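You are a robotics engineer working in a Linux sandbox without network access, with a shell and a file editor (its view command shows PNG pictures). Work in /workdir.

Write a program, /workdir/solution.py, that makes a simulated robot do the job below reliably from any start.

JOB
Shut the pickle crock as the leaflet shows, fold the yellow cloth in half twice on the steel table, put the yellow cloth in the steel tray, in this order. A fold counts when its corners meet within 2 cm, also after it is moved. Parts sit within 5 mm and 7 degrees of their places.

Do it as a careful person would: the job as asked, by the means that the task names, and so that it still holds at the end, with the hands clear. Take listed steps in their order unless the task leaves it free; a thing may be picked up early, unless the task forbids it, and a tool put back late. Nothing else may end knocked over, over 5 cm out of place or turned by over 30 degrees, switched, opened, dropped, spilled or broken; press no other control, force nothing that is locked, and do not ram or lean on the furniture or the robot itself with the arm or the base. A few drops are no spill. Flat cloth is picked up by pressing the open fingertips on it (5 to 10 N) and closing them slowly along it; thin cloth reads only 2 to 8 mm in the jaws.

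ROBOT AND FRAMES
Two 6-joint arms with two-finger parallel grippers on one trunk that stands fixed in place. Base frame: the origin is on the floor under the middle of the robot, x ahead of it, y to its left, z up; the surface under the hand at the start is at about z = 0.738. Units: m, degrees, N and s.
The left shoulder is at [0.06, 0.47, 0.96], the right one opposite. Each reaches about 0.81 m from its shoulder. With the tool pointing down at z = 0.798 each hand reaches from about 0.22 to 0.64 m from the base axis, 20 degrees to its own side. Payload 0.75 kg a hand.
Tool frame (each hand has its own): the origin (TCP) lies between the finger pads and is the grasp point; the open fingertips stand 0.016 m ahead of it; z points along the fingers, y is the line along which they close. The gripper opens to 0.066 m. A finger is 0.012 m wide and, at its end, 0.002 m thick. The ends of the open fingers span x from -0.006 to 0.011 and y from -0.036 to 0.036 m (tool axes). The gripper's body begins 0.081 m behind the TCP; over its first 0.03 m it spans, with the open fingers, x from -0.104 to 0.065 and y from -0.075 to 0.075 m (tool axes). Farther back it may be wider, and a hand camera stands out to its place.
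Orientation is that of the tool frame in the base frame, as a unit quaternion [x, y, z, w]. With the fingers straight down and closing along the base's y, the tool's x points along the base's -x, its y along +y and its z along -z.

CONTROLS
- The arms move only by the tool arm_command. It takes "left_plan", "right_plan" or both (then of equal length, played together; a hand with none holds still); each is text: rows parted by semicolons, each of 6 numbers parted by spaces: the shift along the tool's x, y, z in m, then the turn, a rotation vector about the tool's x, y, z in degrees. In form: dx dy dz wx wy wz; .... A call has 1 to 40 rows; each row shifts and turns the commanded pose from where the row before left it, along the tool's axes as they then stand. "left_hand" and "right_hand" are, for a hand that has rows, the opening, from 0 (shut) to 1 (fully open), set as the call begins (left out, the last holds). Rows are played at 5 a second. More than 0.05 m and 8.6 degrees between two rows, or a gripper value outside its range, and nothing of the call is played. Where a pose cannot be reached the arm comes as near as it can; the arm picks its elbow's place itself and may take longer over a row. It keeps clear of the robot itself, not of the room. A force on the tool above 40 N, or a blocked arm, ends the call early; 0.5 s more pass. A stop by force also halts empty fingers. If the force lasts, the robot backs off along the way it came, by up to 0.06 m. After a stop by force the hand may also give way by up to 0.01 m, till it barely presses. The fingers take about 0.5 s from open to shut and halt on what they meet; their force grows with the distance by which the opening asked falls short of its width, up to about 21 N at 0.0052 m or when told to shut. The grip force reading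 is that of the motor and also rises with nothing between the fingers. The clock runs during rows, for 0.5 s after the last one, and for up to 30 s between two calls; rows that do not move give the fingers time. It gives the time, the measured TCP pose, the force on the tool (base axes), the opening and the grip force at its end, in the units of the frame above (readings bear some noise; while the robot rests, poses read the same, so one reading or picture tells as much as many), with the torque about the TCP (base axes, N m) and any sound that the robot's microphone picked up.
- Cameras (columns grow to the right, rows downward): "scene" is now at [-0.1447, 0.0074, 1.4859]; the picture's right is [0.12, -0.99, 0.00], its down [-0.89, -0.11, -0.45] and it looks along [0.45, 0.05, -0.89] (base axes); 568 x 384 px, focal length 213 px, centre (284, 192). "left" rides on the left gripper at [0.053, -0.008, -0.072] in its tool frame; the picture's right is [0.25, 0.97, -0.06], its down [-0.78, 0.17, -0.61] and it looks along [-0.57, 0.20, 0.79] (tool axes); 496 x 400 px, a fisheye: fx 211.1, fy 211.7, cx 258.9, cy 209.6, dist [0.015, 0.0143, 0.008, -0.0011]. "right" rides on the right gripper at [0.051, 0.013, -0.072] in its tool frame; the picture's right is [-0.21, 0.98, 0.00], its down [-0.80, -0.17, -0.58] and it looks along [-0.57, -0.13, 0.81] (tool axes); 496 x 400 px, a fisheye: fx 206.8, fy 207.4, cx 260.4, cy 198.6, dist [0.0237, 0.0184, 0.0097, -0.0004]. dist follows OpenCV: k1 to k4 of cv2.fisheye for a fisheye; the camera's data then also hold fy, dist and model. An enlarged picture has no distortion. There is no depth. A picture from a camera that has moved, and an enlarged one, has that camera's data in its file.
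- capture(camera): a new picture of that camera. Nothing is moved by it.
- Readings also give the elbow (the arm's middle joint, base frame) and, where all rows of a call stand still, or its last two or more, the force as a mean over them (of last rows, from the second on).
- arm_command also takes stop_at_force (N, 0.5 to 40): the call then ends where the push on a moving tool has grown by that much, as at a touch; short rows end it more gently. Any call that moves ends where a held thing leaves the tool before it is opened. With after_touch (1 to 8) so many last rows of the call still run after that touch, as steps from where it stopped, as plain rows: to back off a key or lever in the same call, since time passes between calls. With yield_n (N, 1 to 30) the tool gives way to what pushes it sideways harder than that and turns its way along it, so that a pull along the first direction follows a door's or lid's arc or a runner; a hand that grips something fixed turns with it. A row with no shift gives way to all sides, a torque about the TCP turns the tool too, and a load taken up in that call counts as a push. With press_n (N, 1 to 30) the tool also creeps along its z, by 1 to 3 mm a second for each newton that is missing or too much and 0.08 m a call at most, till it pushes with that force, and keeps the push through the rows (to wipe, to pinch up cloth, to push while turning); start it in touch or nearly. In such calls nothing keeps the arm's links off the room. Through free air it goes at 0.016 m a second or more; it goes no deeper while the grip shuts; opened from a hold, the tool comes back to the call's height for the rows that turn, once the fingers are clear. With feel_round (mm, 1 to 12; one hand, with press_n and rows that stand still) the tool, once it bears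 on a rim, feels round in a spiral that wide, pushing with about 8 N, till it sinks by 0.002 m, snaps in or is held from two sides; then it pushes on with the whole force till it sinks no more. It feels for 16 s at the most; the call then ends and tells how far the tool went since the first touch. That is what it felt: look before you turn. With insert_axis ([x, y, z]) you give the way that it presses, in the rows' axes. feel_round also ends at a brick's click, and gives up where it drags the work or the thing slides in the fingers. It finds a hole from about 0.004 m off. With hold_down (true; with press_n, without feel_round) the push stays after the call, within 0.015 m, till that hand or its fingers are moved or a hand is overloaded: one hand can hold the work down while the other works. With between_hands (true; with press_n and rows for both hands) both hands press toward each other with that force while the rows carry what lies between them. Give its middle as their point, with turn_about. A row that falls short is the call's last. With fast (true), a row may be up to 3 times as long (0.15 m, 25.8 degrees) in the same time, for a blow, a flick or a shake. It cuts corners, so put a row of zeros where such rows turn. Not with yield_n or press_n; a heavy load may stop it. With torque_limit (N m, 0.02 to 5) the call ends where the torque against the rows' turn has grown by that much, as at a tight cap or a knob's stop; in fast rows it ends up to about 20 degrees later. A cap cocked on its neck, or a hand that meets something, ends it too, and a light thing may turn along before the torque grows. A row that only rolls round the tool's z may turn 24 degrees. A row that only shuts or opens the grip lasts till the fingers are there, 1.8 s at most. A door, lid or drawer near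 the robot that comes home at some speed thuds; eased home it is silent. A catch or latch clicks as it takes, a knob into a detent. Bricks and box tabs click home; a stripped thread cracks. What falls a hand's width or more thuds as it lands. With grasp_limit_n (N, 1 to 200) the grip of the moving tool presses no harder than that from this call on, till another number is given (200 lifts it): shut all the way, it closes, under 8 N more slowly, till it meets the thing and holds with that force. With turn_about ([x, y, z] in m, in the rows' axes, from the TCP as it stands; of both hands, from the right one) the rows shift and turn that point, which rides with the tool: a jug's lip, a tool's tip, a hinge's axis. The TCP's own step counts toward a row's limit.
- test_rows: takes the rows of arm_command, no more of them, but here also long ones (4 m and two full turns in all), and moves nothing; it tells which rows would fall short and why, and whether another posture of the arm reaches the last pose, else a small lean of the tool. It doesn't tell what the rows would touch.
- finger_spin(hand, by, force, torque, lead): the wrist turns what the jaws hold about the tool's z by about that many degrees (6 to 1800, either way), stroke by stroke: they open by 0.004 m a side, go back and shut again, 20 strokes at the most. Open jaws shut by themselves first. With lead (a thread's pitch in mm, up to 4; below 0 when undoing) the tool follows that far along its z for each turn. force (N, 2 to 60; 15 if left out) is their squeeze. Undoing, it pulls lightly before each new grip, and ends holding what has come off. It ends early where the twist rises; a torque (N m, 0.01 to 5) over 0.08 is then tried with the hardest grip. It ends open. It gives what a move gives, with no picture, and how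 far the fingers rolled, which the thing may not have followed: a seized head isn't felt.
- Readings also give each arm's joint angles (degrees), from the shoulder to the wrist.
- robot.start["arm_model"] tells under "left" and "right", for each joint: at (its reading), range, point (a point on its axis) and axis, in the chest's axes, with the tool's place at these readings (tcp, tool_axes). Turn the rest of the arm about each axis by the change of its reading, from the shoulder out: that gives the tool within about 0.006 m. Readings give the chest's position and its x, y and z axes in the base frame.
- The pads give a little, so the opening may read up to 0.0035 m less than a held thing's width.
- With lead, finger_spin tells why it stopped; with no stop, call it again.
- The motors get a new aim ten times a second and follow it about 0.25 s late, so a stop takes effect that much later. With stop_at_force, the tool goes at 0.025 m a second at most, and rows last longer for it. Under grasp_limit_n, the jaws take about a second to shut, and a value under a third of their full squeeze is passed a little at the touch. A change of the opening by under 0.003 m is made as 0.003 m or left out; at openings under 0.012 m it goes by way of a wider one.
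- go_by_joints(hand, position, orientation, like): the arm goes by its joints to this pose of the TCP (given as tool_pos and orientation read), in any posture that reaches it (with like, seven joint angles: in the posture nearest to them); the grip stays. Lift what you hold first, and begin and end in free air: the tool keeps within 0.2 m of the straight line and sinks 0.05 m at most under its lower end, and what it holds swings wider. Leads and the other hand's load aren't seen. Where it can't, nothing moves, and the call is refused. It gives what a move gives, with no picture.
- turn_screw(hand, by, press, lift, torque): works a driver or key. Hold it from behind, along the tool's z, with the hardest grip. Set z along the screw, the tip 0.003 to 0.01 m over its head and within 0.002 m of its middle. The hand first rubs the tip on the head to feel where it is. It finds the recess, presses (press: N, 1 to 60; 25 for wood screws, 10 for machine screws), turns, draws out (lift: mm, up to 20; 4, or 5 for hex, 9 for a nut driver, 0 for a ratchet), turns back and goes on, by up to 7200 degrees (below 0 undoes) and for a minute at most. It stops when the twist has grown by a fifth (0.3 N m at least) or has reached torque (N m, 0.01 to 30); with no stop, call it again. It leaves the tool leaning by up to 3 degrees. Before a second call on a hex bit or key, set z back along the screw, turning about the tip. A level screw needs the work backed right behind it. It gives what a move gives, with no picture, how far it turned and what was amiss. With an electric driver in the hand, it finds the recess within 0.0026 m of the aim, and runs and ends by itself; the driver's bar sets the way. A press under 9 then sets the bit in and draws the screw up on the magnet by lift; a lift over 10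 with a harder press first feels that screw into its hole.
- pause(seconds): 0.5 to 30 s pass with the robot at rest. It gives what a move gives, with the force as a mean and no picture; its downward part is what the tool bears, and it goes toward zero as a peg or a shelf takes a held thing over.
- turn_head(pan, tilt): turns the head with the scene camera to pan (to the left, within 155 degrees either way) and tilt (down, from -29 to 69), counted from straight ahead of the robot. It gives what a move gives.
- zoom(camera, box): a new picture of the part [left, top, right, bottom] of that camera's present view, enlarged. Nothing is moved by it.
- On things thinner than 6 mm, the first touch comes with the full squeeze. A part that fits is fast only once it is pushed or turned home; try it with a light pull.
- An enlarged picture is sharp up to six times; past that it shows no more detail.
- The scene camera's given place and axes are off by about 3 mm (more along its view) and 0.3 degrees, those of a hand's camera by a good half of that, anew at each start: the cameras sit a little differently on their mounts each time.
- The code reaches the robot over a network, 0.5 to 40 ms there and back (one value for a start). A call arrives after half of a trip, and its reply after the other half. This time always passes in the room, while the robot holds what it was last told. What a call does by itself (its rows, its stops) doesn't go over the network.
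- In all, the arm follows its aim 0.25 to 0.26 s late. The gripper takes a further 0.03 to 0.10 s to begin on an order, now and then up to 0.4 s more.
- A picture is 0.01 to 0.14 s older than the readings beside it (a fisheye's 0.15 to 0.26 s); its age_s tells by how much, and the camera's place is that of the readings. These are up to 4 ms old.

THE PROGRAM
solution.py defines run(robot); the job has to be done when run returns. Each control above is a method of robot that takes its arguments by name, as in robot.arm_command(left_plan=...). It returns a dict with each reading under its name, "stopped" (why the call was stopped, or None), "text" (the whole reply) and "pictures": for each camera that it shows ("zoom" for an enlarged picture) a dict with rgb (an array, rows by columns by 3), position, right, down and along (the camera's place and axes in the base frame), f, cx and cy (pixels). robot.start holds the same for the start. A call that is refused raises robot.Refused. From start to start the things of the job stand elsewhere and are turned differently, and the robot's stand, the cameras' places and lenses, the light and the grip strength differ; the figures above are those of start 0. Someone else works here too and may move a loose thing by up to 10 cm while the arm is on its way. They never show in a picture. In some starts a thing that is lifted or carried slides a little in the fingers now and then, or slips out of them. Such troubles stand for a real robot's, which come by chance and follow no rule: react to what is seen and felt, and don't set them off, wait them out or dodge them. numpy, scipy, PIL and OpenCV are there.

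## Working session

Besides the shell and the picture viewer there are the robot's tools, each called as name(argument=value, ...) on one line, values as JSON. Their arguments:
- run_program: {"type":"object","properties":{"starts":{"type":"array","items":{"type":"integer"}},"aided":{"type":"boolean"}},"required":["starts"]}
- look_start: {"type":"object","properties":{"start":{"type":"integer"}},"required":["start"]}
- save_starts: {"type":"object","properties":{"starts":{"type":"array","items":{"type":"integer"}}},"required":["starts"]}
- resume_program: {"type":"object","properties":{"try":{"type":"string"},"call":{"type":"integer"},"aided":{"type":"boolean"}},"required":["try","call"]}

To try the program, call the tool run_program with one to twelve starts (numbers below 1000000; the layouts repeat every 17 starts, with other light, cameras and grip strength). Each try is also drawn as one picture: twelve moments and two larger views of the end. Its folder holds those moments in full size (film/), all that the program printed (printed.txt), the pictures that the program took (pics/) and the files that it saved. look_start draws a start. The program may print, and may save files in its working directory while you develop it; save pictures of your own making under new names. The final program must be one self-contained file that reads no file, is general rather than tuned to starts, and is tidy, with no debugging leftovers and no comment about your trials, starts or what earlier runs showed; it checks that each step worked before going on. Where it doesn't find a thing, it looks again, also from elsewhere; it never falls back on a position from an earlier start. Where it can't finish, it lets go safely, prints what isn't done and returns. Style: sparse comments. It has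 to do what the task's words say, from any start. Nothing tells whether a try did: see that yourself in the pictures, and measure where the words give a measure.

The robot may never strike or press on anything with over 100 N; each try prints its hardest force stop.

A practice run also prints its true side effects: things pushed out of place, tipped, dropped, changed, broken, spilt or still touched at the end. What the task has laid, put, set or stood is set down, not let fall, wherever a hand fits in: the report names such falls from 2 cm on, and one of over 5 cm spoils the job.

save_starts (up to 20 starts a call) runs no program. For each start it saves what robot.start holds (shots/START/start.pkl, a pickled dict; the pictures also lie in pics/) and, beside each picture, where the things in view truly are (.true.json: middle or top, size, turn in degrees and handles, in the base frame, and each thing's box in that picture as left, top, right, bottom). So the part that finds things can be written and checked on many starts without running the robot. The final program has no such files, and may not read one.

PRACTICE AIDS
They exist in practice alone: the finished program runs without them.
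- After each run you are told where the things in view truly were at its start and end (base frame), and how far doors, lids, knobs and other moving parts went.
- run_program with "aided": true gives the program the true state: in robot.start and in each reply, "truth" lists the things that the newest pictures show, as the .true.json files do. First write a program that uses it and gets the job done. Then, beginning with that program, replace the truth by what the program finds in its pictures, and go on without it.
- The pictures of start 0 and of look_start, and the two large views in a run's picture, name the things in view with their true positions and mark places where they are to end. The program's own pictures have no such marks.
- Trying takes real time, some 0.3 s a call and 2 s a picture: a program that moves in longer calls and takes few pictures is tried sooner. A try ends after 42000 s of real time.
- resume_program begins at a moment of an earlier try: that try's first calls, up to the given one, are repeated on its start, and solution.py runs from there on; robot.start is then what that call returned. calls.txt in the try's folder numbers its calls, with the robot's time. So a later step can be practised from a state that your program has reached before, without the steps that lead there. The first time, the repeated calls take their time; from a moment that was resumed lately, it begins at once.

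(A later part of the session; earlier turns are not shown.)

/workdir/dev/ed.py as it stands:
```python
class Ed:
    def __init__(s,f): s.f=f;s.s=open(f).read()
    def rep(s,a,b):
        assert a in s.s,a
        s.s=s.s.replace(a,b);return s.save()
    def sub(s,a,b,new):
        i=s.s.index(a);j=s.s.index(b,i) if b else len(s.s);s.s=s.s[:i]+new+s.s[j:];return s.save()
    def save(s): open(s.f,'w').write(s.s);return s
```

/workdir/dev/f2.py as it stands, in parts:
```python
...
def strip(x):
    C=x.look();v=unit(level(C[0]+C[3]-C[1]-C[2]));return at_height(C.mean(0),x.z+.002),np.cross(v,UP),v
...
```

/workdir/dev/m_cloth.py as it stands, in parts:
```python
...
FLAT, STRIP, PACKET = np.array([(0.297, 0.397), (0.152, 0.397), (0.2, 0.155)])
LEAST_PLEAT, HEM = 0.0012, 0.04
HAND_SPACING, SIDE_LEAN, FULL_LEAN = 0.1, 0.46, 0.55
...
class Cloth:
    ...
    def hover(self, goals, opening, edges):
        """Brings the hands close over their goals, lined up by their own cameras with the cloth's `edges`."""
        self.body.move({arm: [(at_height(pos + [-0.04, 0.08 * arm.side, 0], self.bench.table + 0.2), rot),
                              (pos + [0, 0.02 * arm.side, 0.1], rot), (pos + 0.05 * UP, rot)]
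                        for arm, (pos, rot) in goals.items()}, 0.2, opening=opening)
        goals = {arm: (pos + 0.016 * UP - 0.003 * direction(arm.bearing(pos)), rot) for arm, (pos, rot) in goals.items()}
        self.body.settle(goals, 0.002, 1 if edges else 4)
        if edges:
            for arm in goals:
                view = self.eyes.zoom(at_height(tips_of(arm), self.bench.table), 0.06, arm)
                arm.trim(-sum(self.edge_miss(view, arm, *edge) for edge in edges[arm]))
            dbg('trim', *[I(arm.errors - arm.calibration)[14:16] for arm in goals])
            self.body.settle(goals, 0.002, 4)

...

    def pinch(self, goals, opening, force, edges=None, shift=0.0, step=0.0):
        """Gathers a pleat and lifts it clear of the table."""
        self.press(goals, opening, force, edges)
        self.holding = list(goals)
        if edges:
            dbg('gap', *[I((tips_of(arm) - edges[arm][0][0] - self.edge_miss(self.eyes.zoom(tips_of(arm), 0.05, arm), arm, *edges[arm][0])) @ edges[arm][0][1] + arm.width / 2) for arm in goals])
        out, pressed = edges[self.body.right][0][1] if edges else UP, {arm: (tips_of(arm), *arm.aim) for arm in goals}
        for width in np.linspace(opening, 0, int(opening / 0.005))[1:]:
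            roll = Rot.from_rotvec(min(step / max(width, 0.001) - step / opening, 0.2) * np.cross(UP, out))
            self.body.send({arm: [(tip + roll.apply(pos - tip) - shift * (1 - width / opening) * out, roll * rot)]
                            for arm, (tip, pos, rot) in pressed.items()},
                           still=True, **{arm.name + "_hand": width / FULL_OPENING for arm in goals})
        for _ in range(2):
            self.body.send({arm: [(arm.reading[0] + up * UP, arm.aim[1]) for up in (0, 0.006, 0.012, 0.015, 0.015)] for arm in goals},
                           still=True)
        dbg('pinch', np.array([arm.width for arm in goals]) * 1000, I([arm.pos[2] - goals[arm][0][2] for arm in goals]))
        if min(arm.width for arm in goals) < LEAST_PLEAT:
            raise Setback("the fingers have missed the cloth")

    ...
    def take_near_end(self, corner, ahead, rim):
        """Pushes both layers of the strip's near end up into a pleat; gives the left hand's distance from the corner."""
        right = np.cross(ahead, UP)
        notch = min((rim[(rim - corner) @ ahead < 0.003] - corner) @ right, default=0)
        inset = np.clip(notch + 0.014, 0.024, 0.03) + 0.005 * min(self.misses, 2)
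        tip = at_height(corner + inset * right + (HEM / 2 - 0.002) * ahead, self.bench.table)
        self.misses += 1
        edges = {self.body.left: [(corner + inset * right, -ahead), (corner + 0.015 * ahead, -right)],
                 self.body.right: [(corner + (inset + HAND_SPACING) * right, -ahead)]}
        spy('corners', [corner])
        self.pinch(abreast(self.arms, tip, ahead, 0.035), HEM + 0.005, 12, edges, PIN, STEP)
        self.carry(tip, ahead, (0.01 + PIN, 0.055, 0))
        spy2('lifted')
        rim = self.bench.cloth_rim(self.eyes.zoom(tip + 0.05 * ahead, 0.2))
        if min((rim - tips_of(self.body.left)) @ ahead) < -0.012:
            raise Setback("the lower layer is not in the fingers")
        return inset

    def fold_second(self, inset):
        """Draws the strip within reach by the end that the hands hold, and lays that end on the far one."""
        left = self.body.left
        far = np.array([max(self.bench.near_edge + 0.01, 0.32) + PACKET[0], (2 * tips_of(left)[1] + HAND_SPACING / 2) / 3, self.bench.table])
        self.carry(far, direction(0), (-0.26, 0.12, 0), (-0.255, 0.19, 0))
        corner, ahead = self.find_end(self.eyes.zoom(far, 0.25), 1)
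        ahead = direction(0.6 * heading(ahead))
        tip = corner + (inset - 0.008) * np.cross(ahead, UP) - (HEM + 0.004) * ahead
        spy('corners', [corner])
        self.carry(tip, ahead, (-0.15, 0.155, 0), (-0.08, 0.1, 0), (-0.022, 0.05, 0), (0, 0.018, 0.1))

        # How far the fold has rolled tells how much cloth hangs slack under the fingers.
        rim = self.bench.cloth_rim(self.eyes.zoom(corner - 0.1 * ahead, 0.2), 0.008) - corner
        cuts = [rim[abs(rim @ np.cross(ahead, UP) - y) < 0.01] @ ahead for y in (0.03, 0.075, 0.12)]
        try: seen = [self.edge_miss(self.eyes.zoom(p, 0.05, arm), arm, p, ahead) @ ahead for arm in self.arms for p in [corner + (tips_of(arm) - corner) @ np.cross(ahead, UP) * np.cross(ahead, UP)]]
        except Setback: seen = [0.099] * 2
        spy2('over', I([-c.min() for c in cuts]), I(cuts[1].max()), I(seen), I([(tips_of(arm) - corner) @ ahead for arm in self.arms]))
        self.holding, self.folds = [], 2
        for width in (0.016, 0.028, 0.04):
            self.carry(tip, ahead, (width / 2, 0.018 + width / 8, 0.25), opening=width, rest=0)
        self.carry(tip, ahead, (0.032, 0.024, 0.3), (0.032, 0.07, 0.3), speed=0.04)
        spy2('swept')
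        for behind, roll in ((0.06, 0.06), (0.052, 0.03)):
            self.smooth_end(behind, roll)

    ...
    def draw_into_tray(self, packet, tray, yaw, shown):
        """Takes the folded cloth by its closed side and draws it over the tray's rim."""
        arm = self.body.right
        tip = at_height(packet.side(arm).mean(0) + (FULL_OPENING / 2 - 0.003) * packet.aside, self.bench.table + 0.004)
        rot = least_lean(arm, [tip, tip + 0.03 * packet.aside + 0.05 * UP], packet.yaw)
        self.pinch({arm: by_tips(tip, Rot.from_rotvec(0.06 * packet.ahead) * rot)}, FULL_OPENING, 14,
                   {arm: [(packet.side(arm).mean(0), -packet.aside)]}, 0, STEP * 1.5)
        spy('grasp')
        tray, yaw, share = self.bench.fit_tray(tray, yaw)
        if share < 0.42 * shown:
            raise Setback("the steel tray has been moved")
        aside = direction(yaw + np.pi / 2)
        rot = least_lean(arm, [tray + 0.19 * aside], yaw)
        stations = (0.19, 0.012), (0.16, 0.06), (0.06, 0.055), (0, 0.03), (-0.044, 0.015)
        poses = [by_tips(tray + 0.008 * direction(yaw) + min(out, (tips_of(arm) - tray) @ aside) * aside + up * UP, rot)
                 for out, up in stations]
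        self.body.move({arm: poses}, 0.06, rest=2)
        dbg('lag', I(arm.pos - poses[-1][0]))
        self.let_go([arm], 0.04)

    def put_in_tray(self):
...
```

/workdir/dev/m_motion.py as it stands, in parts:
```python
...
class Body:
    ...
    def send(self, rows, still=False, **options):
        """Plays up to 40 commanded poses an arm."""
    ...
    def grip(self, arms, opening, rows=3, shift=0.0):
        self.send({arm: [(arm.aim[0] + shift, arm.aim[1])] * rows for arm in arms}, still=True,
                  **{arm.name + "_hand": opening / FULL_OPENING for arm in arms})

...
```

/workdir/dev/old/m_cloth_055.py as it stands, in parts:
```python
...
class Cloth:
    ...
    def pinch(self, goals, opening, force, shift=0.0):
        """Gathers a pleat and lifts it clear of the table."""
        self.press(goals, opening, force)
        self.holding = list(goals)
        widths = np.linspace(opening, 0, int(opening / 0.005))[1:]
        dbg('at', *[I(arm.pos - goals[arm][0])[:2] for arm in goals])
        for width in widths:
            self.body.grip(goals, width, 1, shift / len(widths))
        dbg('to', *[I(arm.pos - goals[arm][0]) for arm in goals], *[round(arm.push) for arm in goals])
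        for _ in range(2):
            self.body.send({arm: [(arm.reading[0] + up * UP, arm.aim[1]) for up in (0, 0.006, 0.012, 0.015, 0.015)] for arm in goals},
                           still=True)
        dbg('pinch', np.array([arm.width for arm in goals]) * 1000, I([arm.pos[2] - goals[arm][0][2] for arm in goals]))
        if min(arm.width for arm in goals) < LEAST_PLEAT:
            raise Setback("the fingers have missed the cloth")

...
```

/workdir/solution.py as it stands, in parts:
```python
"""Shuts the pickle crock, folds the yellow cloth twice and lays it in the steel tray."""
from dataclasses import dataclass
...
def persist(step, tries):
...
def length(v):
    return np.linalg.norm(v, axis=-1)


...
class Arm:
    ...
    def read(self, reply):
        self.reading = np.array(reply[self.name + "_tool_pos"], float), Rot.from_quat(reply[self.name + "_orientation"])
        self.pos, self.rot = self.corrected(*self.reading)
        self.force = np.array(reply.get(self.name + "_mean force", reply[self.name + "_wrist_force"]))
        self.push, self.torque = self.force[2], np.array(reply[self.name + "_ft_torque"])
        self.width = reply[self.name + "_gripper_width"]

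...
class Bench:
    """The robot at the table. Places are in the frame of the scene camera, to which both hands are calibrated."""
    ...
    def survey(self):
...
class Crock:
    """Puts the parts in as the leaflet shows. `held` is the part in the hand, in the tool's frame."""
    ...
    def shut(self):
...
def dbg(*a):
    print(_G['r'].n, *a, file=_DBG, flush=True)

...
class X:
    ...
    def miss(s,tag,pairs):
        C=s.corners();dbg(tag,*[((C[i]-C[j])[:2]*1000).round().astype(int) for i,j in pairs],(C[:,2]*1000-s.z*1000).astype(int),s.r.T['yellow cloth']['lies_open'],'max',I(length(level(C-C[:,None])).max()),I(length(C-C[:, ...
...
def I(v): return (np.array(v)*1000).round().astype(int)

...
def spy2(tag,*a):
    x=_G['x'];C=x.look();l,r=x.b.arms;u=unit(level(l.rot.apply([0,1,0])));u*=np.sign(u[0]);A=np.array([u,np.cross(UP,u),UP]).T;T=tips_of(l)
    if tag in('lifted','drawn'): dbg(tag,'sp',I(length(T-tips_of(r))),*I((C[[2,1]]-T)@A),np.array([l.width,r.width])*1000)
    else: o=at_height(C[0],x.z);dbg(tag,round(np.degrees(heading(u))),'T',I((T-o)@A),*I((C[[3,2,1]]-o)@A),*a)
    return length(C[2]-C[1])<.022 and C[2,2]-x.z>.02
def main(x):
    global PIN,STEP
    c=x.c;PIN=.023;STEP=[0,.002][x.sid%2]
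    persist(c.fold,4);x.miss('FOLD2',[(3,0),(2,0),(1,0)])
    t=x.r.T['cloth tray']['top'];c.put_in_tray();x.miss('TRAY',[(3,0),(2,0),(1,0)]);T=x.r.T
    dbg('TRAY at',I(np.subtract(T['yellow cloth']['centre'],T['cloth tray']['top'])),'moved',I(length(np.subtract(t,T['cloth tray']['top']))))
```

```bash
cd /workdir/dev; cat > m_main.py <<'EOF'


# ---------------------------------------------------------------- the job

def run(robot):
    troubles = Setback, robot.Refused
    undone = ["shut the pickle crock", "fold the yellow cloth", "put the yellow cloth in the steel tray"]
    bench = Bench(robot)
    tidying = [bench.park]
    try:
        bench.survey()
        crock, cloth = Crock(bench), Cloth(bench)
        for step, tries, let_go in ((crock.shut, 1, crock.empty_hand), (cloth.fold, 6, cloth.set_down),
                                    (cloth.put_in_tray, 4, cloth.set_down)):
            tidying = [let_go, bench.park]
            persist(step, tries)
            undone.pop(0)
    except troubles as trouble:
        print(f"Stopped: {trouble}. Not done: {', '.join(undone)}.")
        for step in tidying:
            try:
                step()
            except troubles as trouble:
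                print(f"The hands may not be clear: {trouble}.")
EOF
cat > final.py <<'EOF'
import re,ast
src=''.join(open(f'/workdir/dev/m_{m}.py').read() for m in 'motion vision scene shapes crock cloth main'.split())
out=[l for l in src.split('\n') if not re.match(r'\s*(dbg|spy\w*)\(',l) and not l.rstrip().endswith('#D')]
src='\n'.join(out);ast.parse(src)
open('/workdir/solution.py','w').write(src)
for i,l in enumerate(out):
    if len(l)>130 or re.search(r'\b(dbg|spy|I)\(',l): print(i+1,len(l),l.strip()[:60])
print(len(out),'lines')
EOF
python - <<'EOF'
from ed import Ed
e=Ed('m_cloth.py')
e.sub('\n        # How far the fold has rolled','        self.holding, self.folds = [], 2',"        spy2('over')\n")
e.rep('(HEM + 0.004) * ahead','(HEM - 0.002) * ahead').rep('edges, PIN, STEP)','edges, PIN)').rep(', 0, STEP * 1.5)',')')
e.rep('LEAST_PLEAT, HEM = 0.0012, 0.04','LEAST_PLEAT, HEM, PIN = 0.0012, 0.04, 0.023')
EOF
cat > t36.py <<'EOF'
def main(x):
    k=Crock(x.B);k.shut();dbg('CROCK',x.r.last['clock'] if 'clock' in x.r.last else 0)
    c=x.c
    persist(c.fold,4);x.miss('FOLD2',[(3,0),(2,0),(1,0)])
    t=x.r.T['cloth tray']['top'];c.put_in_tray();x.miss('TRAY',[(3,0),(2,0),(1,0)]);T=x.r.T
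    dbg('TRAY at',I(np.subtract(T['yellow cloth']['centre'],T['cloth tray']['top'])),'moved',I(length(np.subtract(t,T['cloth tray']['top']))))
EOF
python final.py; python lint.py; ./mk t36.py
```

```text
NAME take_near_end PIN 1199
NAME take_near_end STEP 1199
NAME take_near_end PIN 1200
NAME draw_into_tray STEP 1277Traceback (most recent call last):
  File "/workdir/dev/final.py", line 4, in <module>
    src='\n'.join(out);ast.parse(src)
                       ~~~~~~~~~^^^^^
    return compile(source, filename, mode, flags,
                   _feature_version=feature_version, optimize=optimize)
  File "<unknown>", line 1068
    out, pressed = edges[self.body.right][0][1] if edges else UP, {arm: (tips_of(arm), *arm.aim) for arm in goals}
    ^^^
IndentationError: expected an indented block after 'if' statement on line 1067
```

```bash
cd /workdir/dev; python - <<'EOF'
from ed import Ed
e=Ed('m_cloth.py')
e.sub("        if edges:\n            dbg('gap'","        for _ in range(2):\n            self.body.send({arm: [(arm.reading[0] + up","""        widths = np.linspace(opening, 0, int(opening / 0.005))[1:]
        for width in widths:
            self.body.grip(goals, width, 1, shift / len(widths))
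""")
e.rep('edges=None, shift=0.0, step=0.0','edges=None, shift=0.0').rep('edges, PIN)','edges, PIN * ahead)')
EOF
python final.py; python lint.py; ./mk t36.py
```

```text
741 74 best = cost, (pos, rot), np.degrees([turn, lean]), I(gaps)
778 133 thing, share = fit_thing(self.eyes.zoom(guess.at(0.008), hel
981 134 return shifted(fit_edges([view], lambda x, _: [(*edge, "yell
1071 134 self.body.send({arm: [(arm.reading[0] + up * UP, arm.aim[1])
1079 135 self.body.move({arm: [(arm.pos + 0.03 * UP, arm.rot), (arm.p
1088 131 self.body.send({arm: [(arm.aim[0] + k * step, arm.aim[1]) fo
1110 132 follow((0, raised, drop), (0, raised + min(start - raised, 0
1119 170 end = 1 if length(far[0] - far[1]) * (far[:, 0].max() < 0.62
1123 139 goals = {arm: by_tips(corner - 0.02 * end * ahead - 0.018 * 
1159 137 self.body.drag({arm: [pose(arm, share, strip.centre + share 
1188 141 far = np.array([max(self.bench.near_edge + 0.01, 0.32) + PAC
1290 lines
NAME plan_grasp I 741
```

run_program(starts=[1,3,4,7,8,10,13,14,15,2,11,16], aided=true)

```text
start 1: the program ran to its end; ended at 500 s after 337 calls; force stops 0; side effects: none; picture: runs/060_start1/film.png
truly, at the start (base frame, m): wooden disc middle [0.422, 0.33, 0.776], turned -90.0 degrees; stone ring middle [0.445, 0.195, 0.764], turned -114.0 degrees; stone ring middle [0.554, 0.188, 0.764], turned -104.0 degrees; crock lid middle [0.342, 0.228, 0.776], turned -90.0 degrees; yellow cloth middle [0.468, -0.052, 0.749], its own corners [[0.306, 0.135, 0.748], [0.509, -0.113, 0.749], [0.602, -0.261, 0.748], [0.603, 0.138, 0.749]], 84% lying open; steel table top [0.6, -0.061, 0.747], turned -90.0 degrees; cloth tray top [0.442, -0.417, 0.751], turned -91.0 degrees; crock work board middle [0.446,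 0.274, 0.751], turned -90.0 degrees; pickle crock middle [0.549, 0.316, 0.805], turned -90.0 degrees; steel tray middle [0.442, -0.417, 0.758], turned -91.0 degrees
truly, at the end (base frame, m): crock lid middle [0.55, 0.315, 0.868], turned -67.0 degrees; yellow cloth middle [0.451, -0.424, 0.757], its own corners [[0.543, -0.351, 0.754], [0.547, -0.357, 0.755], [0.534, -0.369, 0.759], [0.543, -0.355, 0.752]], 25% lying open; steel table top [0.6, -0.061, 0.747], turned -90.0 degrees; cloth tray top [0.442, -0.417, 0.751], turned -91.0 degrees; steel tray middle [0.442, -0.417, 0.758], turned -91.0 degrees; pickle crock middle [0.549, 0.316, 0.805], turned -90.0 degrees; crock work board middle [0.446, 0.274, 0.751], turned -90.0 degrees

start 3: the program ran to its end; ended at 492 s after 336 calls; force stops 0; side effects: none; picture: runs/060_start3/film.png
truly, at the start (base frame, m): wooden disc middle [0.399, 0.475, 0.763], turned 176.0 degrees; stone ring middle [0.506, 0.306, 0.751], turned -91.0 degrees; stone ring middle [0.57, 0.29, 0.751], turned -165.0 degrees; crock lid middle [0.355, 0.323, 0.763], turned -85.0 degrees; yellow cloth middle [0.515, 0.042, 0.735], its own corners [[0.351, 0.224, 0.735], [0.387, -0.171, 0.739], [0.683, -0.141, 0.735], [0.644, 0.254, 0.736]], 100% lying open; steel table top [0.637, 0.058, 0.735], turned -85.0 degrees; cloth tray top [0.548, -0.275, 0.739], turned -81.0 degrees; crock work board middle [0.454, 0.379, 0.739], turned -85.0 degrees; pickle crock middle [0.553, 0.429, 0.792], turned -85.0 degrees; steel tray middle [0.548, -0.275, 0.746], turned -81.0 degrees
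truly, at the end (base frame, m): crock lid middle [0.555, 0.43, 0.855], turned -64.0 degrees; yellow cloth middle [0.551, -0.269, 0.745], its own corners [[0.617, -0.175, 0.741], [0.617, -0.177, 0.748], [0.61, -0.18, 0.748], [0.62, -0.175, 0.739]], 22% lying open; steel table top [0.637, 0.058, 0.735], turned -85.0 degrees; cloth tray top [0.548, -0.275, 0.739], turned -81.0 degrees; pickle crock middle [0.554, 0.429, 0.792], turned -85.0 degrees; crock work board middle [0.454, 0.379, 0.739], turned -85.0 degrees

start 4: the program ran to its end; ended at 526 s after 350 calls; force stops 0; side effects: none; picture: runs/060_start4/film.png
truly, at the start (base frame, m): wooden disc middle [0.449, 0.383, 0.765], turned -85.0 degrees; stone ring middle [0.465, 0.249, 0.753], turned 122.0 degrees; stone ring middle [0.652, 0.248, 0.751], turned 105.0 degrees; crock lid middle [0.379, 0.274, 0.765], turned -85.0 degrees; yellow cloth middle [0.555, -0.011, 0.737], its own corners [[0.394, 0.175, 0.737], [0.422, -0.221, 0.741], [0.719, -0.196, 0.737], [0.687, 0.2, 0.737]], 100% lying open; steel table top [0.664, 0.012, 0.736], turned -85.0 degrees; cloth tray top [0.581, -0.352, 0.74], turned -100.0 degrees; crock work board middle [0.478, 0.33, 0.74], turned -85.0 degrees; pickle crock middle [0.576, 0.382, 0.794], turned -85.0 degrees
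truly, at the end (base frame, m): crock lid middle [0.579, 0.382, 0.857], turned -62.0 degrees; yellow cloth middle [0.574, -0.334, 0.747], its own corners [[0.678, -0.287, 0.743], [0.68, -0.286, 0.749], [0.673, -0.287, 0.75], [0.68, -0.287, 0.741]], 23% lying open; steel table top [0.664, 0.012, 0.736], turned -85.0 degrees; cloth tray top [0.581, -0.352, 0.74], turned -100.0 degrees; pickle crock middle [0.577, 0.383, 0.794], turned -84.0 degrees; crock work board middle [0.478, 0.33, 0.74], turned -85.0 degrees; steel tray middle [0.581, -0.352, 0.747], turned -100.0 degrees
Trying again: the wooden disc has moved

start 7: the program ran to its end; ended at 525 s after 347 calls; force stops 0; side effects: none; picture: runs/060_start7/film.png
truly, at the start (base frame, m): wooden disc middle [0.34, 0.374, 0.763], turned -16.0 degrees; stone ring middle [0.484, 0.213, 0.751], turned -84.0 degrees; stone ring middle [0.572, 0.192, 0.751], turned -179.0 degrees; crock lid middle [0.357, 0.229, 0.763], turned -85.0 degrees; yellow cloth middle [0.496, -0.047, 0.736], its own corners [[0.332, 0.136, 0.736], [0.366, -0.259, 0.739], [0.663, -0.231, 0.736], [0.626, 0.165, 0.736]], 100% lying open; steel table top [0.641, -0.035, 0.735], turned -85.0 degrees; cloth tray top [0.502, -0.391, 0.739], turned -77.0 degrees; crock work board middle [0.456, 0.285, 0.739], turned -85.0 degrees; pickle crock middle [0.555, 0.336, 0.792], turned -85.0 degrees
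truly, at the end (base frame, m): crock lid middle [0.557, 0.335, 0.855], turned -61.0 degrees; yellow cloth middle [0.508, -0.399, 0.745], its own corners [[0.571, -0.309, 0.741], [0.577, -0.306, 0.743], [0.571, -0.306, 0.749], [0.572, -0.309, 0.74]], 23% lying open; steel table top [0.641, -0.035, 0.735], turned -85.0 degrees; cloth tray top [0.502, -0.391, 0.739], turned -77.0 degrees; steel tray middle [0.502, -0.391, 0.746], turned -77.0 degrees; pickle crock middle [0.556, 0.336, 0.792], turned -85.0 degrees; crock work board middle [0.456, 0.285, 0.739], turned -85.0 degrees
Trying again: the stone ring is not where it was
Trying again: the stone ring is not where it was
Trying again: the stone ring is not where it was

start 8: the program ran to its end; ended at 492 s after 338 calls; force stops 0; side effects: none; picture: runs/060_start8/film.png
truly, at the start (base frame, m): wooden disc middle [0.459, 0.389, 0.765], turned -90.0 degrees; stone ring middle [0.471, 0.257, 0.752], turned 86.0 degrees; stone ring middle [0.642, 0.259, 0.752], turned 176.0 degrees; crock lid middle [0.379, 0.287, 0.764], turned -90.0 degrees; yellow cloth middle [0.495, -0.011, 0.737], its own corners [[0.352, 0.189, 0.737], [0.342, -0.207, 0.74], [0.64, -0.211, 0.737], [0.647, 0.186, 0.737]], 100% lying open; steel table top [0.638, -0.001, 0.736], turned -90.0 degrees; cloth tray top [0.502, -0.33, 0.74], turned -88.0 degrees; steel tray middle [0.502, -0.33, 0.747], turned -88.0 degrees; crock work board middle [0.483, 0.334, 0.74], turned -90.0 degrees; pickle crock middle [0.586, 0.376, 0.793], turned -90.0 degrees
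truly, at the end (base frame, m): crock lid middle [0.586, 0.376, 0.856], turned -70.0 degrees; yellow cloth middle [0.495, -0.308, 0.746], its own corners [[0.574, -0.227, 0.743], [0.574, -0.227, 0.749], [0.564, -0.237, 0.753], [0.575, -0.229, 0.741]], 23% lying open; steel table top [0.638, -0.001, 0.736], turned -90.0 degrees; cloth tray top [0.502, -0.33, 0.74], turned -88.0 degrees; crock work board middle [0.483, 0.334, 0.74], turned -90.0 degrees; pickle crock middle [0.586, 0.376, 0.793], turned -90.0 degrees; steel tray middle [0.502, -0.33, 0.747], turned -88.0 degrees
Trying again: the stone ring has moved

start 10: the program ran to its end; ended at 491 s after 326 calls; force stops 0; side effects: none; picture: runs/060_start10/film.png
truly, at the start (base frame, m): wooden disc middle [0.352, 0.491, 0.768], turned -148.0 degrees; stone ring middle [0.457, 0.341, 0.756], turned -83.0 degrees; stone ring middle [0.591, 0.335, 0.755], turned -127.0 degrees; crock lid middle [0.313, 0.35, 0.768], turned -83.0 degrees; yellow cloth middle [0.447, 0.067, 0.74], its own corners [[0.281, 0.248, 0.74], [0.319, -0.146, 0.744], [0.615, -0.114, 0.74], [0.574, 0.281, 0.741]], 100% lying open; steel table top [0.603, 0.094, 0.74], turned -83.0 degrees; cloth tray top [0.457, -0.294, 0.743], turned -89.0 degrees; pickle crock middle [0.508, 0.462, 0.797], turned -83.0 degrees; crock work board middle [0.411, 0.408, 0.743], turned -83.0 degrees; steel tray middle [0.457, -0.294, 0.75], turned -89.0 degrees
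truly, at the end (base frame, m): crock lid middle [0.507, 0.461, 0.86], turned -59.0 degrees; yellow cloth middle [0.45, -0.272, 0.75], its own corners [[0.55, -0.203, 0.747], [0.542, -0.21, 0.753], [0.529, -0.221, 0.753], [0.546, -0.192, 0.744]], 25% lying open; steel table top [0.603, 0.094, 0.74], turned -83.0 degrees; cloth tray top [0.457, -0.294, 0.743], turned -89.0 degrees; pickle crock middle [0.508, 0.462, 0.797], turned -83.0 degrees; crock work board middle [0.411, 0.408, 0.743], turned -83.0 degrees; steel tray middle [0.457, -0.294, 0.75], turned -89.0 degrees

start 13: the program ran to its end; ended at 465 s after 315 calls; force stops 0; side effects: none; picture: runs/060_start13/film.png
truly, at the start (base frame, m): wooden disc middle [0.327, 0.364, 0.776], turned 174.0 degrees; stone ring middle [0.47, 0.175, 0.764], turned 171.0 degrees; stone ring middle [0.6, 0.15, 0.756], turned -88.0 degrees; crock lid middle [0.292, 0.224, 0.776], turned -88.0 degrees; yellow cloth middle [0.404, -0.069, 0.748], its own corners [[0.25, 0.122, 0.748], [0.263, -0.275, 0.752], [0.561, -0.261, 0.748], [0.544, 0.136, 0.748]], 100% lying open; steel table top [0.562, -0.053, 0.747], turned -88.0 degrees; cloth tray top [0.453, -0.405, 0.751], turned -96.0 degrees; crock work board middle [0.394, 0.275, 0.751], turned -88.0 degrees; pickle crock middle [0.495, 0.321, 0.805], turned -88.0 degrees
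truly, at the end (base frame, m): crock lid middle [0.494, 0.321, 0.868], turned -60.0 degrees; yellow cloth middle [0.461, -0.407, 0.758], its own corners [[0.552, -0.341, 0.754], [0.556, -0.341, 0.759], [0.546, -0.347, 0.761], [0.554, -0.341, 0.752]], 23% lying open; steel table top [0.562, -0.053, 0.747], turned -88.0 degrees; cloth tray top [0.453, -0.405, 0.751], turned -96.0 degrees; steel tray middle [0.453, -0.405, 0.758], turned -96.0 degrees; pickle crock middle [0.495, 0.321, 0.805], turned -88.0 degrees; crock work board middle [0.394, 0.275, 0.751], turned -88.0 degrees

start 14: the program ran to its end; ended at 506 s after 342 calls; force stops 0; side effects: none; picture: runs/060_start14/film.png
truly, at the start (base frame, m): wooden disc middle [0.376, 0.424, 0.762], turned -57.0 degrees; stone ring middle [0.636, 0.227, 0.742], turned 176.0 degrees; stone ring middle [0.467, 0.24, 0.75], turned 176.0 degrees; crock lid middle [0.315, 0.282, 0.762], turned -93.0 degrees; yellow cloth middle [0.383, -0.01, 0.734], its own corners [[0.251, 0.197, 0.734], [0.22, -0.198, 0.738], [0.517, -0.218, 0.734], [0.545, 0.178, 0.735]], 100% lying open; steel table top [0.558, -0.02, 0.734], turned -93.0 degrees; cloth tray top [0.372, -0.345, 0.737], turned -84.0 degrees; pickle crock middle [0.527, 0.359, 0.791], turned -93.0 degrees; crock work board middle [0.422, 0.323, 0.737], turned -93.0 degrees; steel tray middle [0.372, -0.345, 0.744], turned -84.0 degrees; pickle crock leaflet middle [0.743, -0.065, 0.866], turned -84.0 degrees
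truly, at the end (base frame, m): crock lid middle [0.526, 0.358, 0.854], turned -64.0 degrees; yellow cloth middle [0.377, -0.346, 0.744], its own corners [[0.462, -0.268, 0.74], [0.466, -0.269, 0.741], [0.455, -0.267, 0.744], [0.462, -0.269, 0.738]], 23% lying open; steel table top [0.558, -0.02, 0.734], turned -93.0 degrees; cloth tray top [0.372, -0.345, 0.737], turned -84.0 degrees; steel tray middle [0.372, -0.345, 0.744], turned -84.0 degrees; pickle crock middle [0.527, 0.359, 0.791], turned -93.0 degrees; crock work board middle [0.422, 0.323, 0.737], turned -93.0 degrees
Trying again: stopped in row 5 (left hand): the held thing left the tool; the commanded pose is now the measured one
Trying again: the stone ring has moved

start 15: the program ran to its end; ended at 463 s after 316 calls; force stops 0; side effects: none; picture: runs/060_start15/film.png
truly, at the start (base frame, m): wooden disc middle [0.378, 0.405, 0.765], turned -88.0 degrees; stone ring middle [0.437, 0.264, 0.753], turned -109.0 degrees; stone ring middle [0.518, 0.269, 0.753], turned -73.0 degrees; crock lid middle [0.302, 0.3, 0.765], turned -88.0 degrees; yellow cloth middle [0.397, 0.006, 0.737], its own corners [[0.24, 0.195, 0.737], [0.259, -0.201, 0.741], [0.556, -0.184, 0.737], [0.535, 0.213, 0.738]], 100% lying open; steel table top [0.572, 0.021, 0.736], turned -88.0 degrees; cloth tray top [0.423, -0.313, 0.74], turned -85.0 degrees; pickle crock middle [0.506, 0.396, 0.794], turned -88.0 degrees; crock work board middle [0.404, 0.35, 0.74], turned -88.0 degrees; steel tray middle [0.423, -0.313, 0.747], turned -85.0 degrees
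truly, at the end (base frame, m): crock lid middle [0.506, 0.396, 0.857], turned -62.0 degrees; yellow cloth middle [0.434, -0.316, 0.746], its own corners [[0.519, -0.234, 0.743], [0.518, -0.235, 0.747], [0.513, -0.25, 0.751], [0.519, -0.236, 0.741]], 24% lying open; steel table top [0.572, 0.021, 0.736], turned -88.0 degrees; cloth tray top [0.423, -0.313, 0.74], turned -85.0 degrees; pickle crock middle [0.506, 0.396, 0.794], turned -88.0 degrees; crock work board middle [0.404, 0.35, 0.74], turned -88.0 degrees; steel tray middle [0.423, -0.313, 0.747], turned -85.0 degrees

start 2: the program ran to its end; ended at 334 s after 218 calls; force stops 1, the hardest at 42 N; side effects: drying cloth is still touched; picture: runs/060_start2/film.png
truly, at the start (base frame, m): wooden disc middle [0.351, 0.365, 0.764], turned -114.0 degrees; stone ring middle [0.422, 0.167, 0.752], turned -15.0 degrees; stone ring middle [0.685, 0.168, 0.744], turned 126.0 degrees; crock lid middle [0.323, 0.223, 0.764], turned -92.0 degrees; yellow cloth middle [0.417, -0.063, 0.739], its own corners [[0.287, 0.134, 0.737], [0.271, -0.264, 0.74], [0.393, -0.135, 0.738], [0.582, 0.124, 0.737]], 87% lying open; steel table top [0.57, -0.075, 0.736], turned -92.0 degrees; cloth tray top [0.421, -0.4, 0.74], turned -85.0 degrees; pickle crock middle [0.533, 0.304, 0.793], turned -92.0 degrees; crock work board middle [0.429, 0.266, 0.74], turned -92.0 degrees
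truly, at the end (base frame, m): crock lid middle [0.534, 0.302, 0.856], turned -68.0 degrees; yellow cloth middle [0.413, -0.058, 0.739], its own corners [[0.295, 0.13, 0.737], [0.271, -0.259, 0.737], [0.39, -0.134, 0.738], [0.573, 0.132, 0.737]], 85% lying open; steel table top [0.57, -0.075, 0.736], turned -92.0 degrees; steel tray middle [0.421, -0.4, 0.747], turned -85.0 degrees; crock work board middle [0.429, 0.266, 0.74], turned -92.0 degrees; pickle crock middle [0.533, 0.304, 0.793], turned -92.0 degrees; pickle crock leaflet middle [0.706, -0.128, 0.869], turned -88.0 degrees
truly, parts that move: light switch rocker turns from -7 (shut) to 7 (open) degrees: 7 at the start, 7 to 7 on the way, 7 at the end
Trying again: stopped in row 5 (right hand): the force on the tool passed its limit at 42 N (the readings are from after the stop); the commanded pose is now the measured one
Trying again: the fingers have missed the cloth
Trying again: stopped in row 4 (right hand): the held thing left the tool; the commanded pose is now the measured one

start 11: the program ran to its end; ended at 497 s after 336 calls; force stops 0; side effects: none; picture: runs/060_start11/film.png
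truly, at the start (base frame, m): wooden disc middle [0.419, 0.402, 0.776], turned -52.0 degrees; stone ring middle [0.464, 0.201, 0.764], turned -52.0 degrees; stone ring middle [0.698, 0.21, 0.756], turned 47.0 degrees; crock lid middle [0.37, 0.258, 0.776], turned -94.0 degrees; yellow cloth middle [0.448, -0.043, 0.749], its own corners [[0.315, 0.163, 0.749], [0.285, -0.232, 0.752], [0.582, -0.251, 0.749], [0.609, 0.146, 0.749]], 100% lying open; steel table top [0.607, -0.048, 0.748], turned -94.0 degrees; cloth tray top [0.466, -0.378, 0.752], turned -105.0 degrees; steel tray middle [0.466, -0.378, 0.759], turned -105.0 degrees; crock work board middle [0.477, 0.297, 0.752], turned -94.0 degrees
truly, at the end (base frame, m): crock lid middle [0.584, 0.331, 0.868], turned -75.0 degrees; yellow cloth middle [0.456, -0.375, 0.759], its own corners [[0.557, -0.325, 0.754], [0.562, -0.331, 0.757], [0.553, -0.334, 0.766], [0.554, -0.308, 0.755]], 26% lying open; steel table top [0.607, -0.048, 0.748], turned -94.0 degrees; cloth tray top [0.466, -0.378, 0.752], turned -105.0 degrees; steel tray middle [0.466, -0.378, 0.759], turned -105.0 degrees; crock work board middle [0.477, 0.297, 0.752], turned -94.0 degrees; pickle crock middle [0.583, 0.332, 0.805], turned -94.0 degrees

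start 16: the program ran to its end; ended at 315 s after 204 calls; force stops 0; side effects: none; picture: runs/060_start16/film.png
truly, at the start (base frame, m): wooden disc middle [0.464, 0.429, 0.771], turned -78.0 degrees; stone ring middle [0.56, 0.26, 0.759], turned -91.0 degrees; stone ring middle [0.733, 0.344, 0.751], turned -164.0 degrees; crock lid middle [0.418, 0.288, 0.771], turned -91.0 degrees; yellow cloth middle [0.513, -0.01, 0.743], its own corners [[0.376, 0.194, 0.743], [0.355, -0.202, 0.747], [0.653, -0.215, 0.743], [0.67, 0.183, 0.744]], 100% lying open; steel table top [0.671, -0.006, 0.743], turned -91.0 degrees; cloth tray top [0.503, -0.324, 0.747], turned -89.0 degrees; crock work board middle [0.523, 0.333, 0.747], turned -91.0 degrees; pickle crock middle [0.627, 0.373, 0.8], turned -91.0 degrees; steel tray middle [0.503, -0.324, 0.754], turned -89.0 degrees
truly, at the end (base frame, m): crock lid middle [0.551, 0.377, 0.863], turned -75.0 degrees; yellow cloth middle [0.513, -0.01, 0.743], its own corners [[0.376, 0.194, 0.743], [0.355, -0.202, 0.747], [0.653, -0.215, 0.743], [0.67, 0.183, 0.744]], 100% lying open; steel table top [0.671, -0.006, 0.743], turned -91.0 degrees; cloth tray top [0.503, -0.324, 0.747], turned -89.0 degrees; pickle crock middle [0.552, 0.378, 0.8], turned -89.0 degrees; crock work board middle [0.523, 0.333, 0.747], turned -91.0 degrees; steel tray middle [0.503, -0.324, 0.754], turned -89.0 degrees
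Trying again: the hand cannot get at the stone ring
Trying again: stopped in row 5 (left hand): the held thing left the tool; the commanded pose is now the measured one
Trying again: stopped in row 5 (left hand): the held thing left the tool; the commanded pose is now the measured one
```

```bash
cd /workdir/dev; for s in 1 3 4 7 8 10 13 14 15 11; do echo == $s $(grep -E "FOLD2|TRAY \[" ../runs/060_start$s/dbg.txt | cut -d' ' -f2-); done; tail -22 ../runs/060_start2/dbg.txt | cut -c1-220; echo; tail -12 ../runs/060_start16/dbg.txt | cut -c1-200; grep -B3 SETBACK ../runs/060_start7/dbg.txt | cut -c1-200
```

```text
== 1 FOLD2 [ 0 -10] [-10 -17] [ 4 -5] [2 3 7 1] 0.26 max 20 20 TRAY [ 0 -4] [ -9 -18] [ 4 -6] [ 7 8 12 5] 0.25 max 20 21
== 3 FOLD2 [ 2 -3] [-2 2] [4 4] [ 2 8 10 0] 0.27 max 7 12 TRAY [3 0] [-7 -5] [ 0 -2] [ 6 13 13 4] 0.22 max 11 14
== 4 FOLD2 [ 3 -5] [-6 7] [ 1 11] [ 3 9 11 1] 0.27 max 16 18 TRAY [2 0] [-5 0] [2 1] [ 7 13 14 5] 0.23 max 7 11
== 7 FOLD2 [ 1 -5] [-2 8] [6 5] [ 2 4 10 1] 0.26 max 13 16 TRAY [1 0] [0 3] [6 3] [ 6 8 14 5] 0.23 max 7 10
== 8 FOLD2 [ 0 -7] [-13 7] [-3 9] [ 3 8 13 1] 0.26 max 19 23 TRAY [ 1 -2] [-10 -10] [0 0] [ 7 13 17 5] 0.23 max 14 18
== 10 FOLD2 [ 3 -3] [-11 -29] [ -1 -16] [ 2 11 11 1] 0.27 max 31 32 TRAY [-4 11] [-21 -18] [-8 -7] [ 8 14 14 5] 0.25 max 34 35
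== 13 FOLD2 [ 1 -2] [-3 4] [2 6] [3 8 9 1] 0.26 max 8 11 TRAY [2 0] [-6 -6] [4 0] [ 7 12 14 5] 0.23 max 12 13
== 14 FOLD2 [ 1 -4] [-8 5] [4 2] [3 4 7 1] 0.25 max 13 14 TRAY [ 0 -1] [-7 1] [ 4 -1] [ 7 8 11 5] 0.23 max 11 12
== 15 FOLD2 [ 1 -3] [-10 -4] [-1 1] [ 3 7 11 1] 0.26 max 11 15 TRAY [ 0 -2] [ -6 -16] [-1 -1] [ 7 11 15 5] 0.24 max 17 19
== 11 FOLD2 [-4 2] [-3 1] [4 2] [ 2 4 14 1] 0.26 max 8 13 TRAY [-3 17] [-4 -9] [ 5 -6] [ 6 9 18 7] 0.26 max 26 28
144 measure rock [-1 -1  2] tilt [0.1 0. ] 0 0.81
147 over [-1  0  0] true [ 0 -2  6] 0
152 lower [  0  -1 -13] 10 [-1.9  1.6  7.3]
156 shut [2 0 0] 1.0 1.0
156 CROCK 0
159 look [428 -69] [302 395] -0.7 [  6 106   1   5]
160 state [283 132   1] [295 -10   1] [ 106 -269    2] [ -16 -398    4] 0
167 STOP stopped in row 5 (right hand): the force on the tool passed its limit at 42 N (the readings are from after the stop); the commanded pose is now the measured one
167 SETBACK stopped in row 5 (right hand): the force on the tool passed its limit at 42 N (the readings are from after the stop); the commanded pose is now the measured one
170 look [429 -70] [302 394] -0.5 [  6 105   2   6]
171 state [283 132   1] [295 -10   1] [ 106 -269    2] [ -15 -398    5] 0
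185 press 11 z-3 r1 z-1 r2
192 pinch [2.2 0. ] [15 21]
192 SETBACK the fingers have missed the cloth
198 look [424 -64] [300 393] 0.4 [  7 103   3  10]
199 state [287 131   1] [282  -1   1] [  99 -267    2] [ -21 -391    4] 0
208 STOP stopped in row 4 (right hand): the held thing left the tool; the commanded pose is now the measured one
208 SETBACK stopped in row 4 (right hand): the held thing left the tool; the commanded pose is now the measured one
211 look [424 -65] [300 392] 0.6 [  7 103   3  11]
212 state [287 130   1] [282   0   1] [  99 -266    2] [ -20 -391    4] 0
218 STOP stopped in row 3 (right hand): the held thing left the tool; the commanded pose is now the measured one
218 send:201 < press:1073 < pinch:1078 < spread_out:1141 < fold:1257 < persist:39 < main:1356 < run:1334 Setback('stopped in row 3 (right hand): the held thing left the tool; the commanded pose is now the measured one')

179 find {'rock': [array([554, 379])], 'disc': [], 'ring': [], ' lid': [array([418, 289])]}
181 measure  lid [ 1  0 -1] tilt [ 0. -0.] 0 0.95
181 plan [0. 0.] [39 33 23]
183 measure  lid [ 0  0 -1] tilt [-0. -0.] 0 0.95
187 grasp [ 0 -1  1]
192 held  lid [ 1  0 -3] tilt [0.7 0.1] 0 0.7 [ 0 -1  1] 25.0
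193 measure rock [ 1  0 -2] tilt [0.1 0.1] 0 0.72
195 over [-1 -1 -1] true [-1 -1  4] 0
199 lower [ -1  -1 -12] 10 [1.3 0.2 9.2]
203 shut [2 2 0] 1.0 1.0
204 STOP ["left hand out of reach, approached as far as the arm can: row 12 (row 12: the arm can't take that pose from this posture; short by 0.025 m and 1.0 degrees)"]
204 send:201 < move:220 < travel:687 < push_home:869 < shut:927 < main:1354 < run:1334 Setback('a pose is out of reach')
83 lower [  1  -1 -28] 21 [-0.1 -0.1  0.1]
87 find {'rock': [array([558, 334])], 'disc': [], 'ring': [array([576, 190])], ' lid': [array([358, 226])]}
89 measure ring [ 5 -1 -3] tilt [-0.  -0.5] 0 0.25
89 SETBACK the stone ring is not where it was
91 find {'rock': [array([558, 334])], 'disc': [], 'ring': [array([576, 190])], ' lid': [array([358, 226])]}
93 measure ring [ 4 -1 -1] tilt [-0.5 -1.9] 0 0.2
93 SETBACK the stone ring is not where it was
95 find {'rock': [array([558, 334])], 'disc': [], 'ring': [array([576, 190])], ' lid': [array([358, 226])]}
97 measure ring [ 4 -1 -2] tilt [-0.3 -1.7] 0 0.22
97 SETBACK the stone ring is not where it was
```

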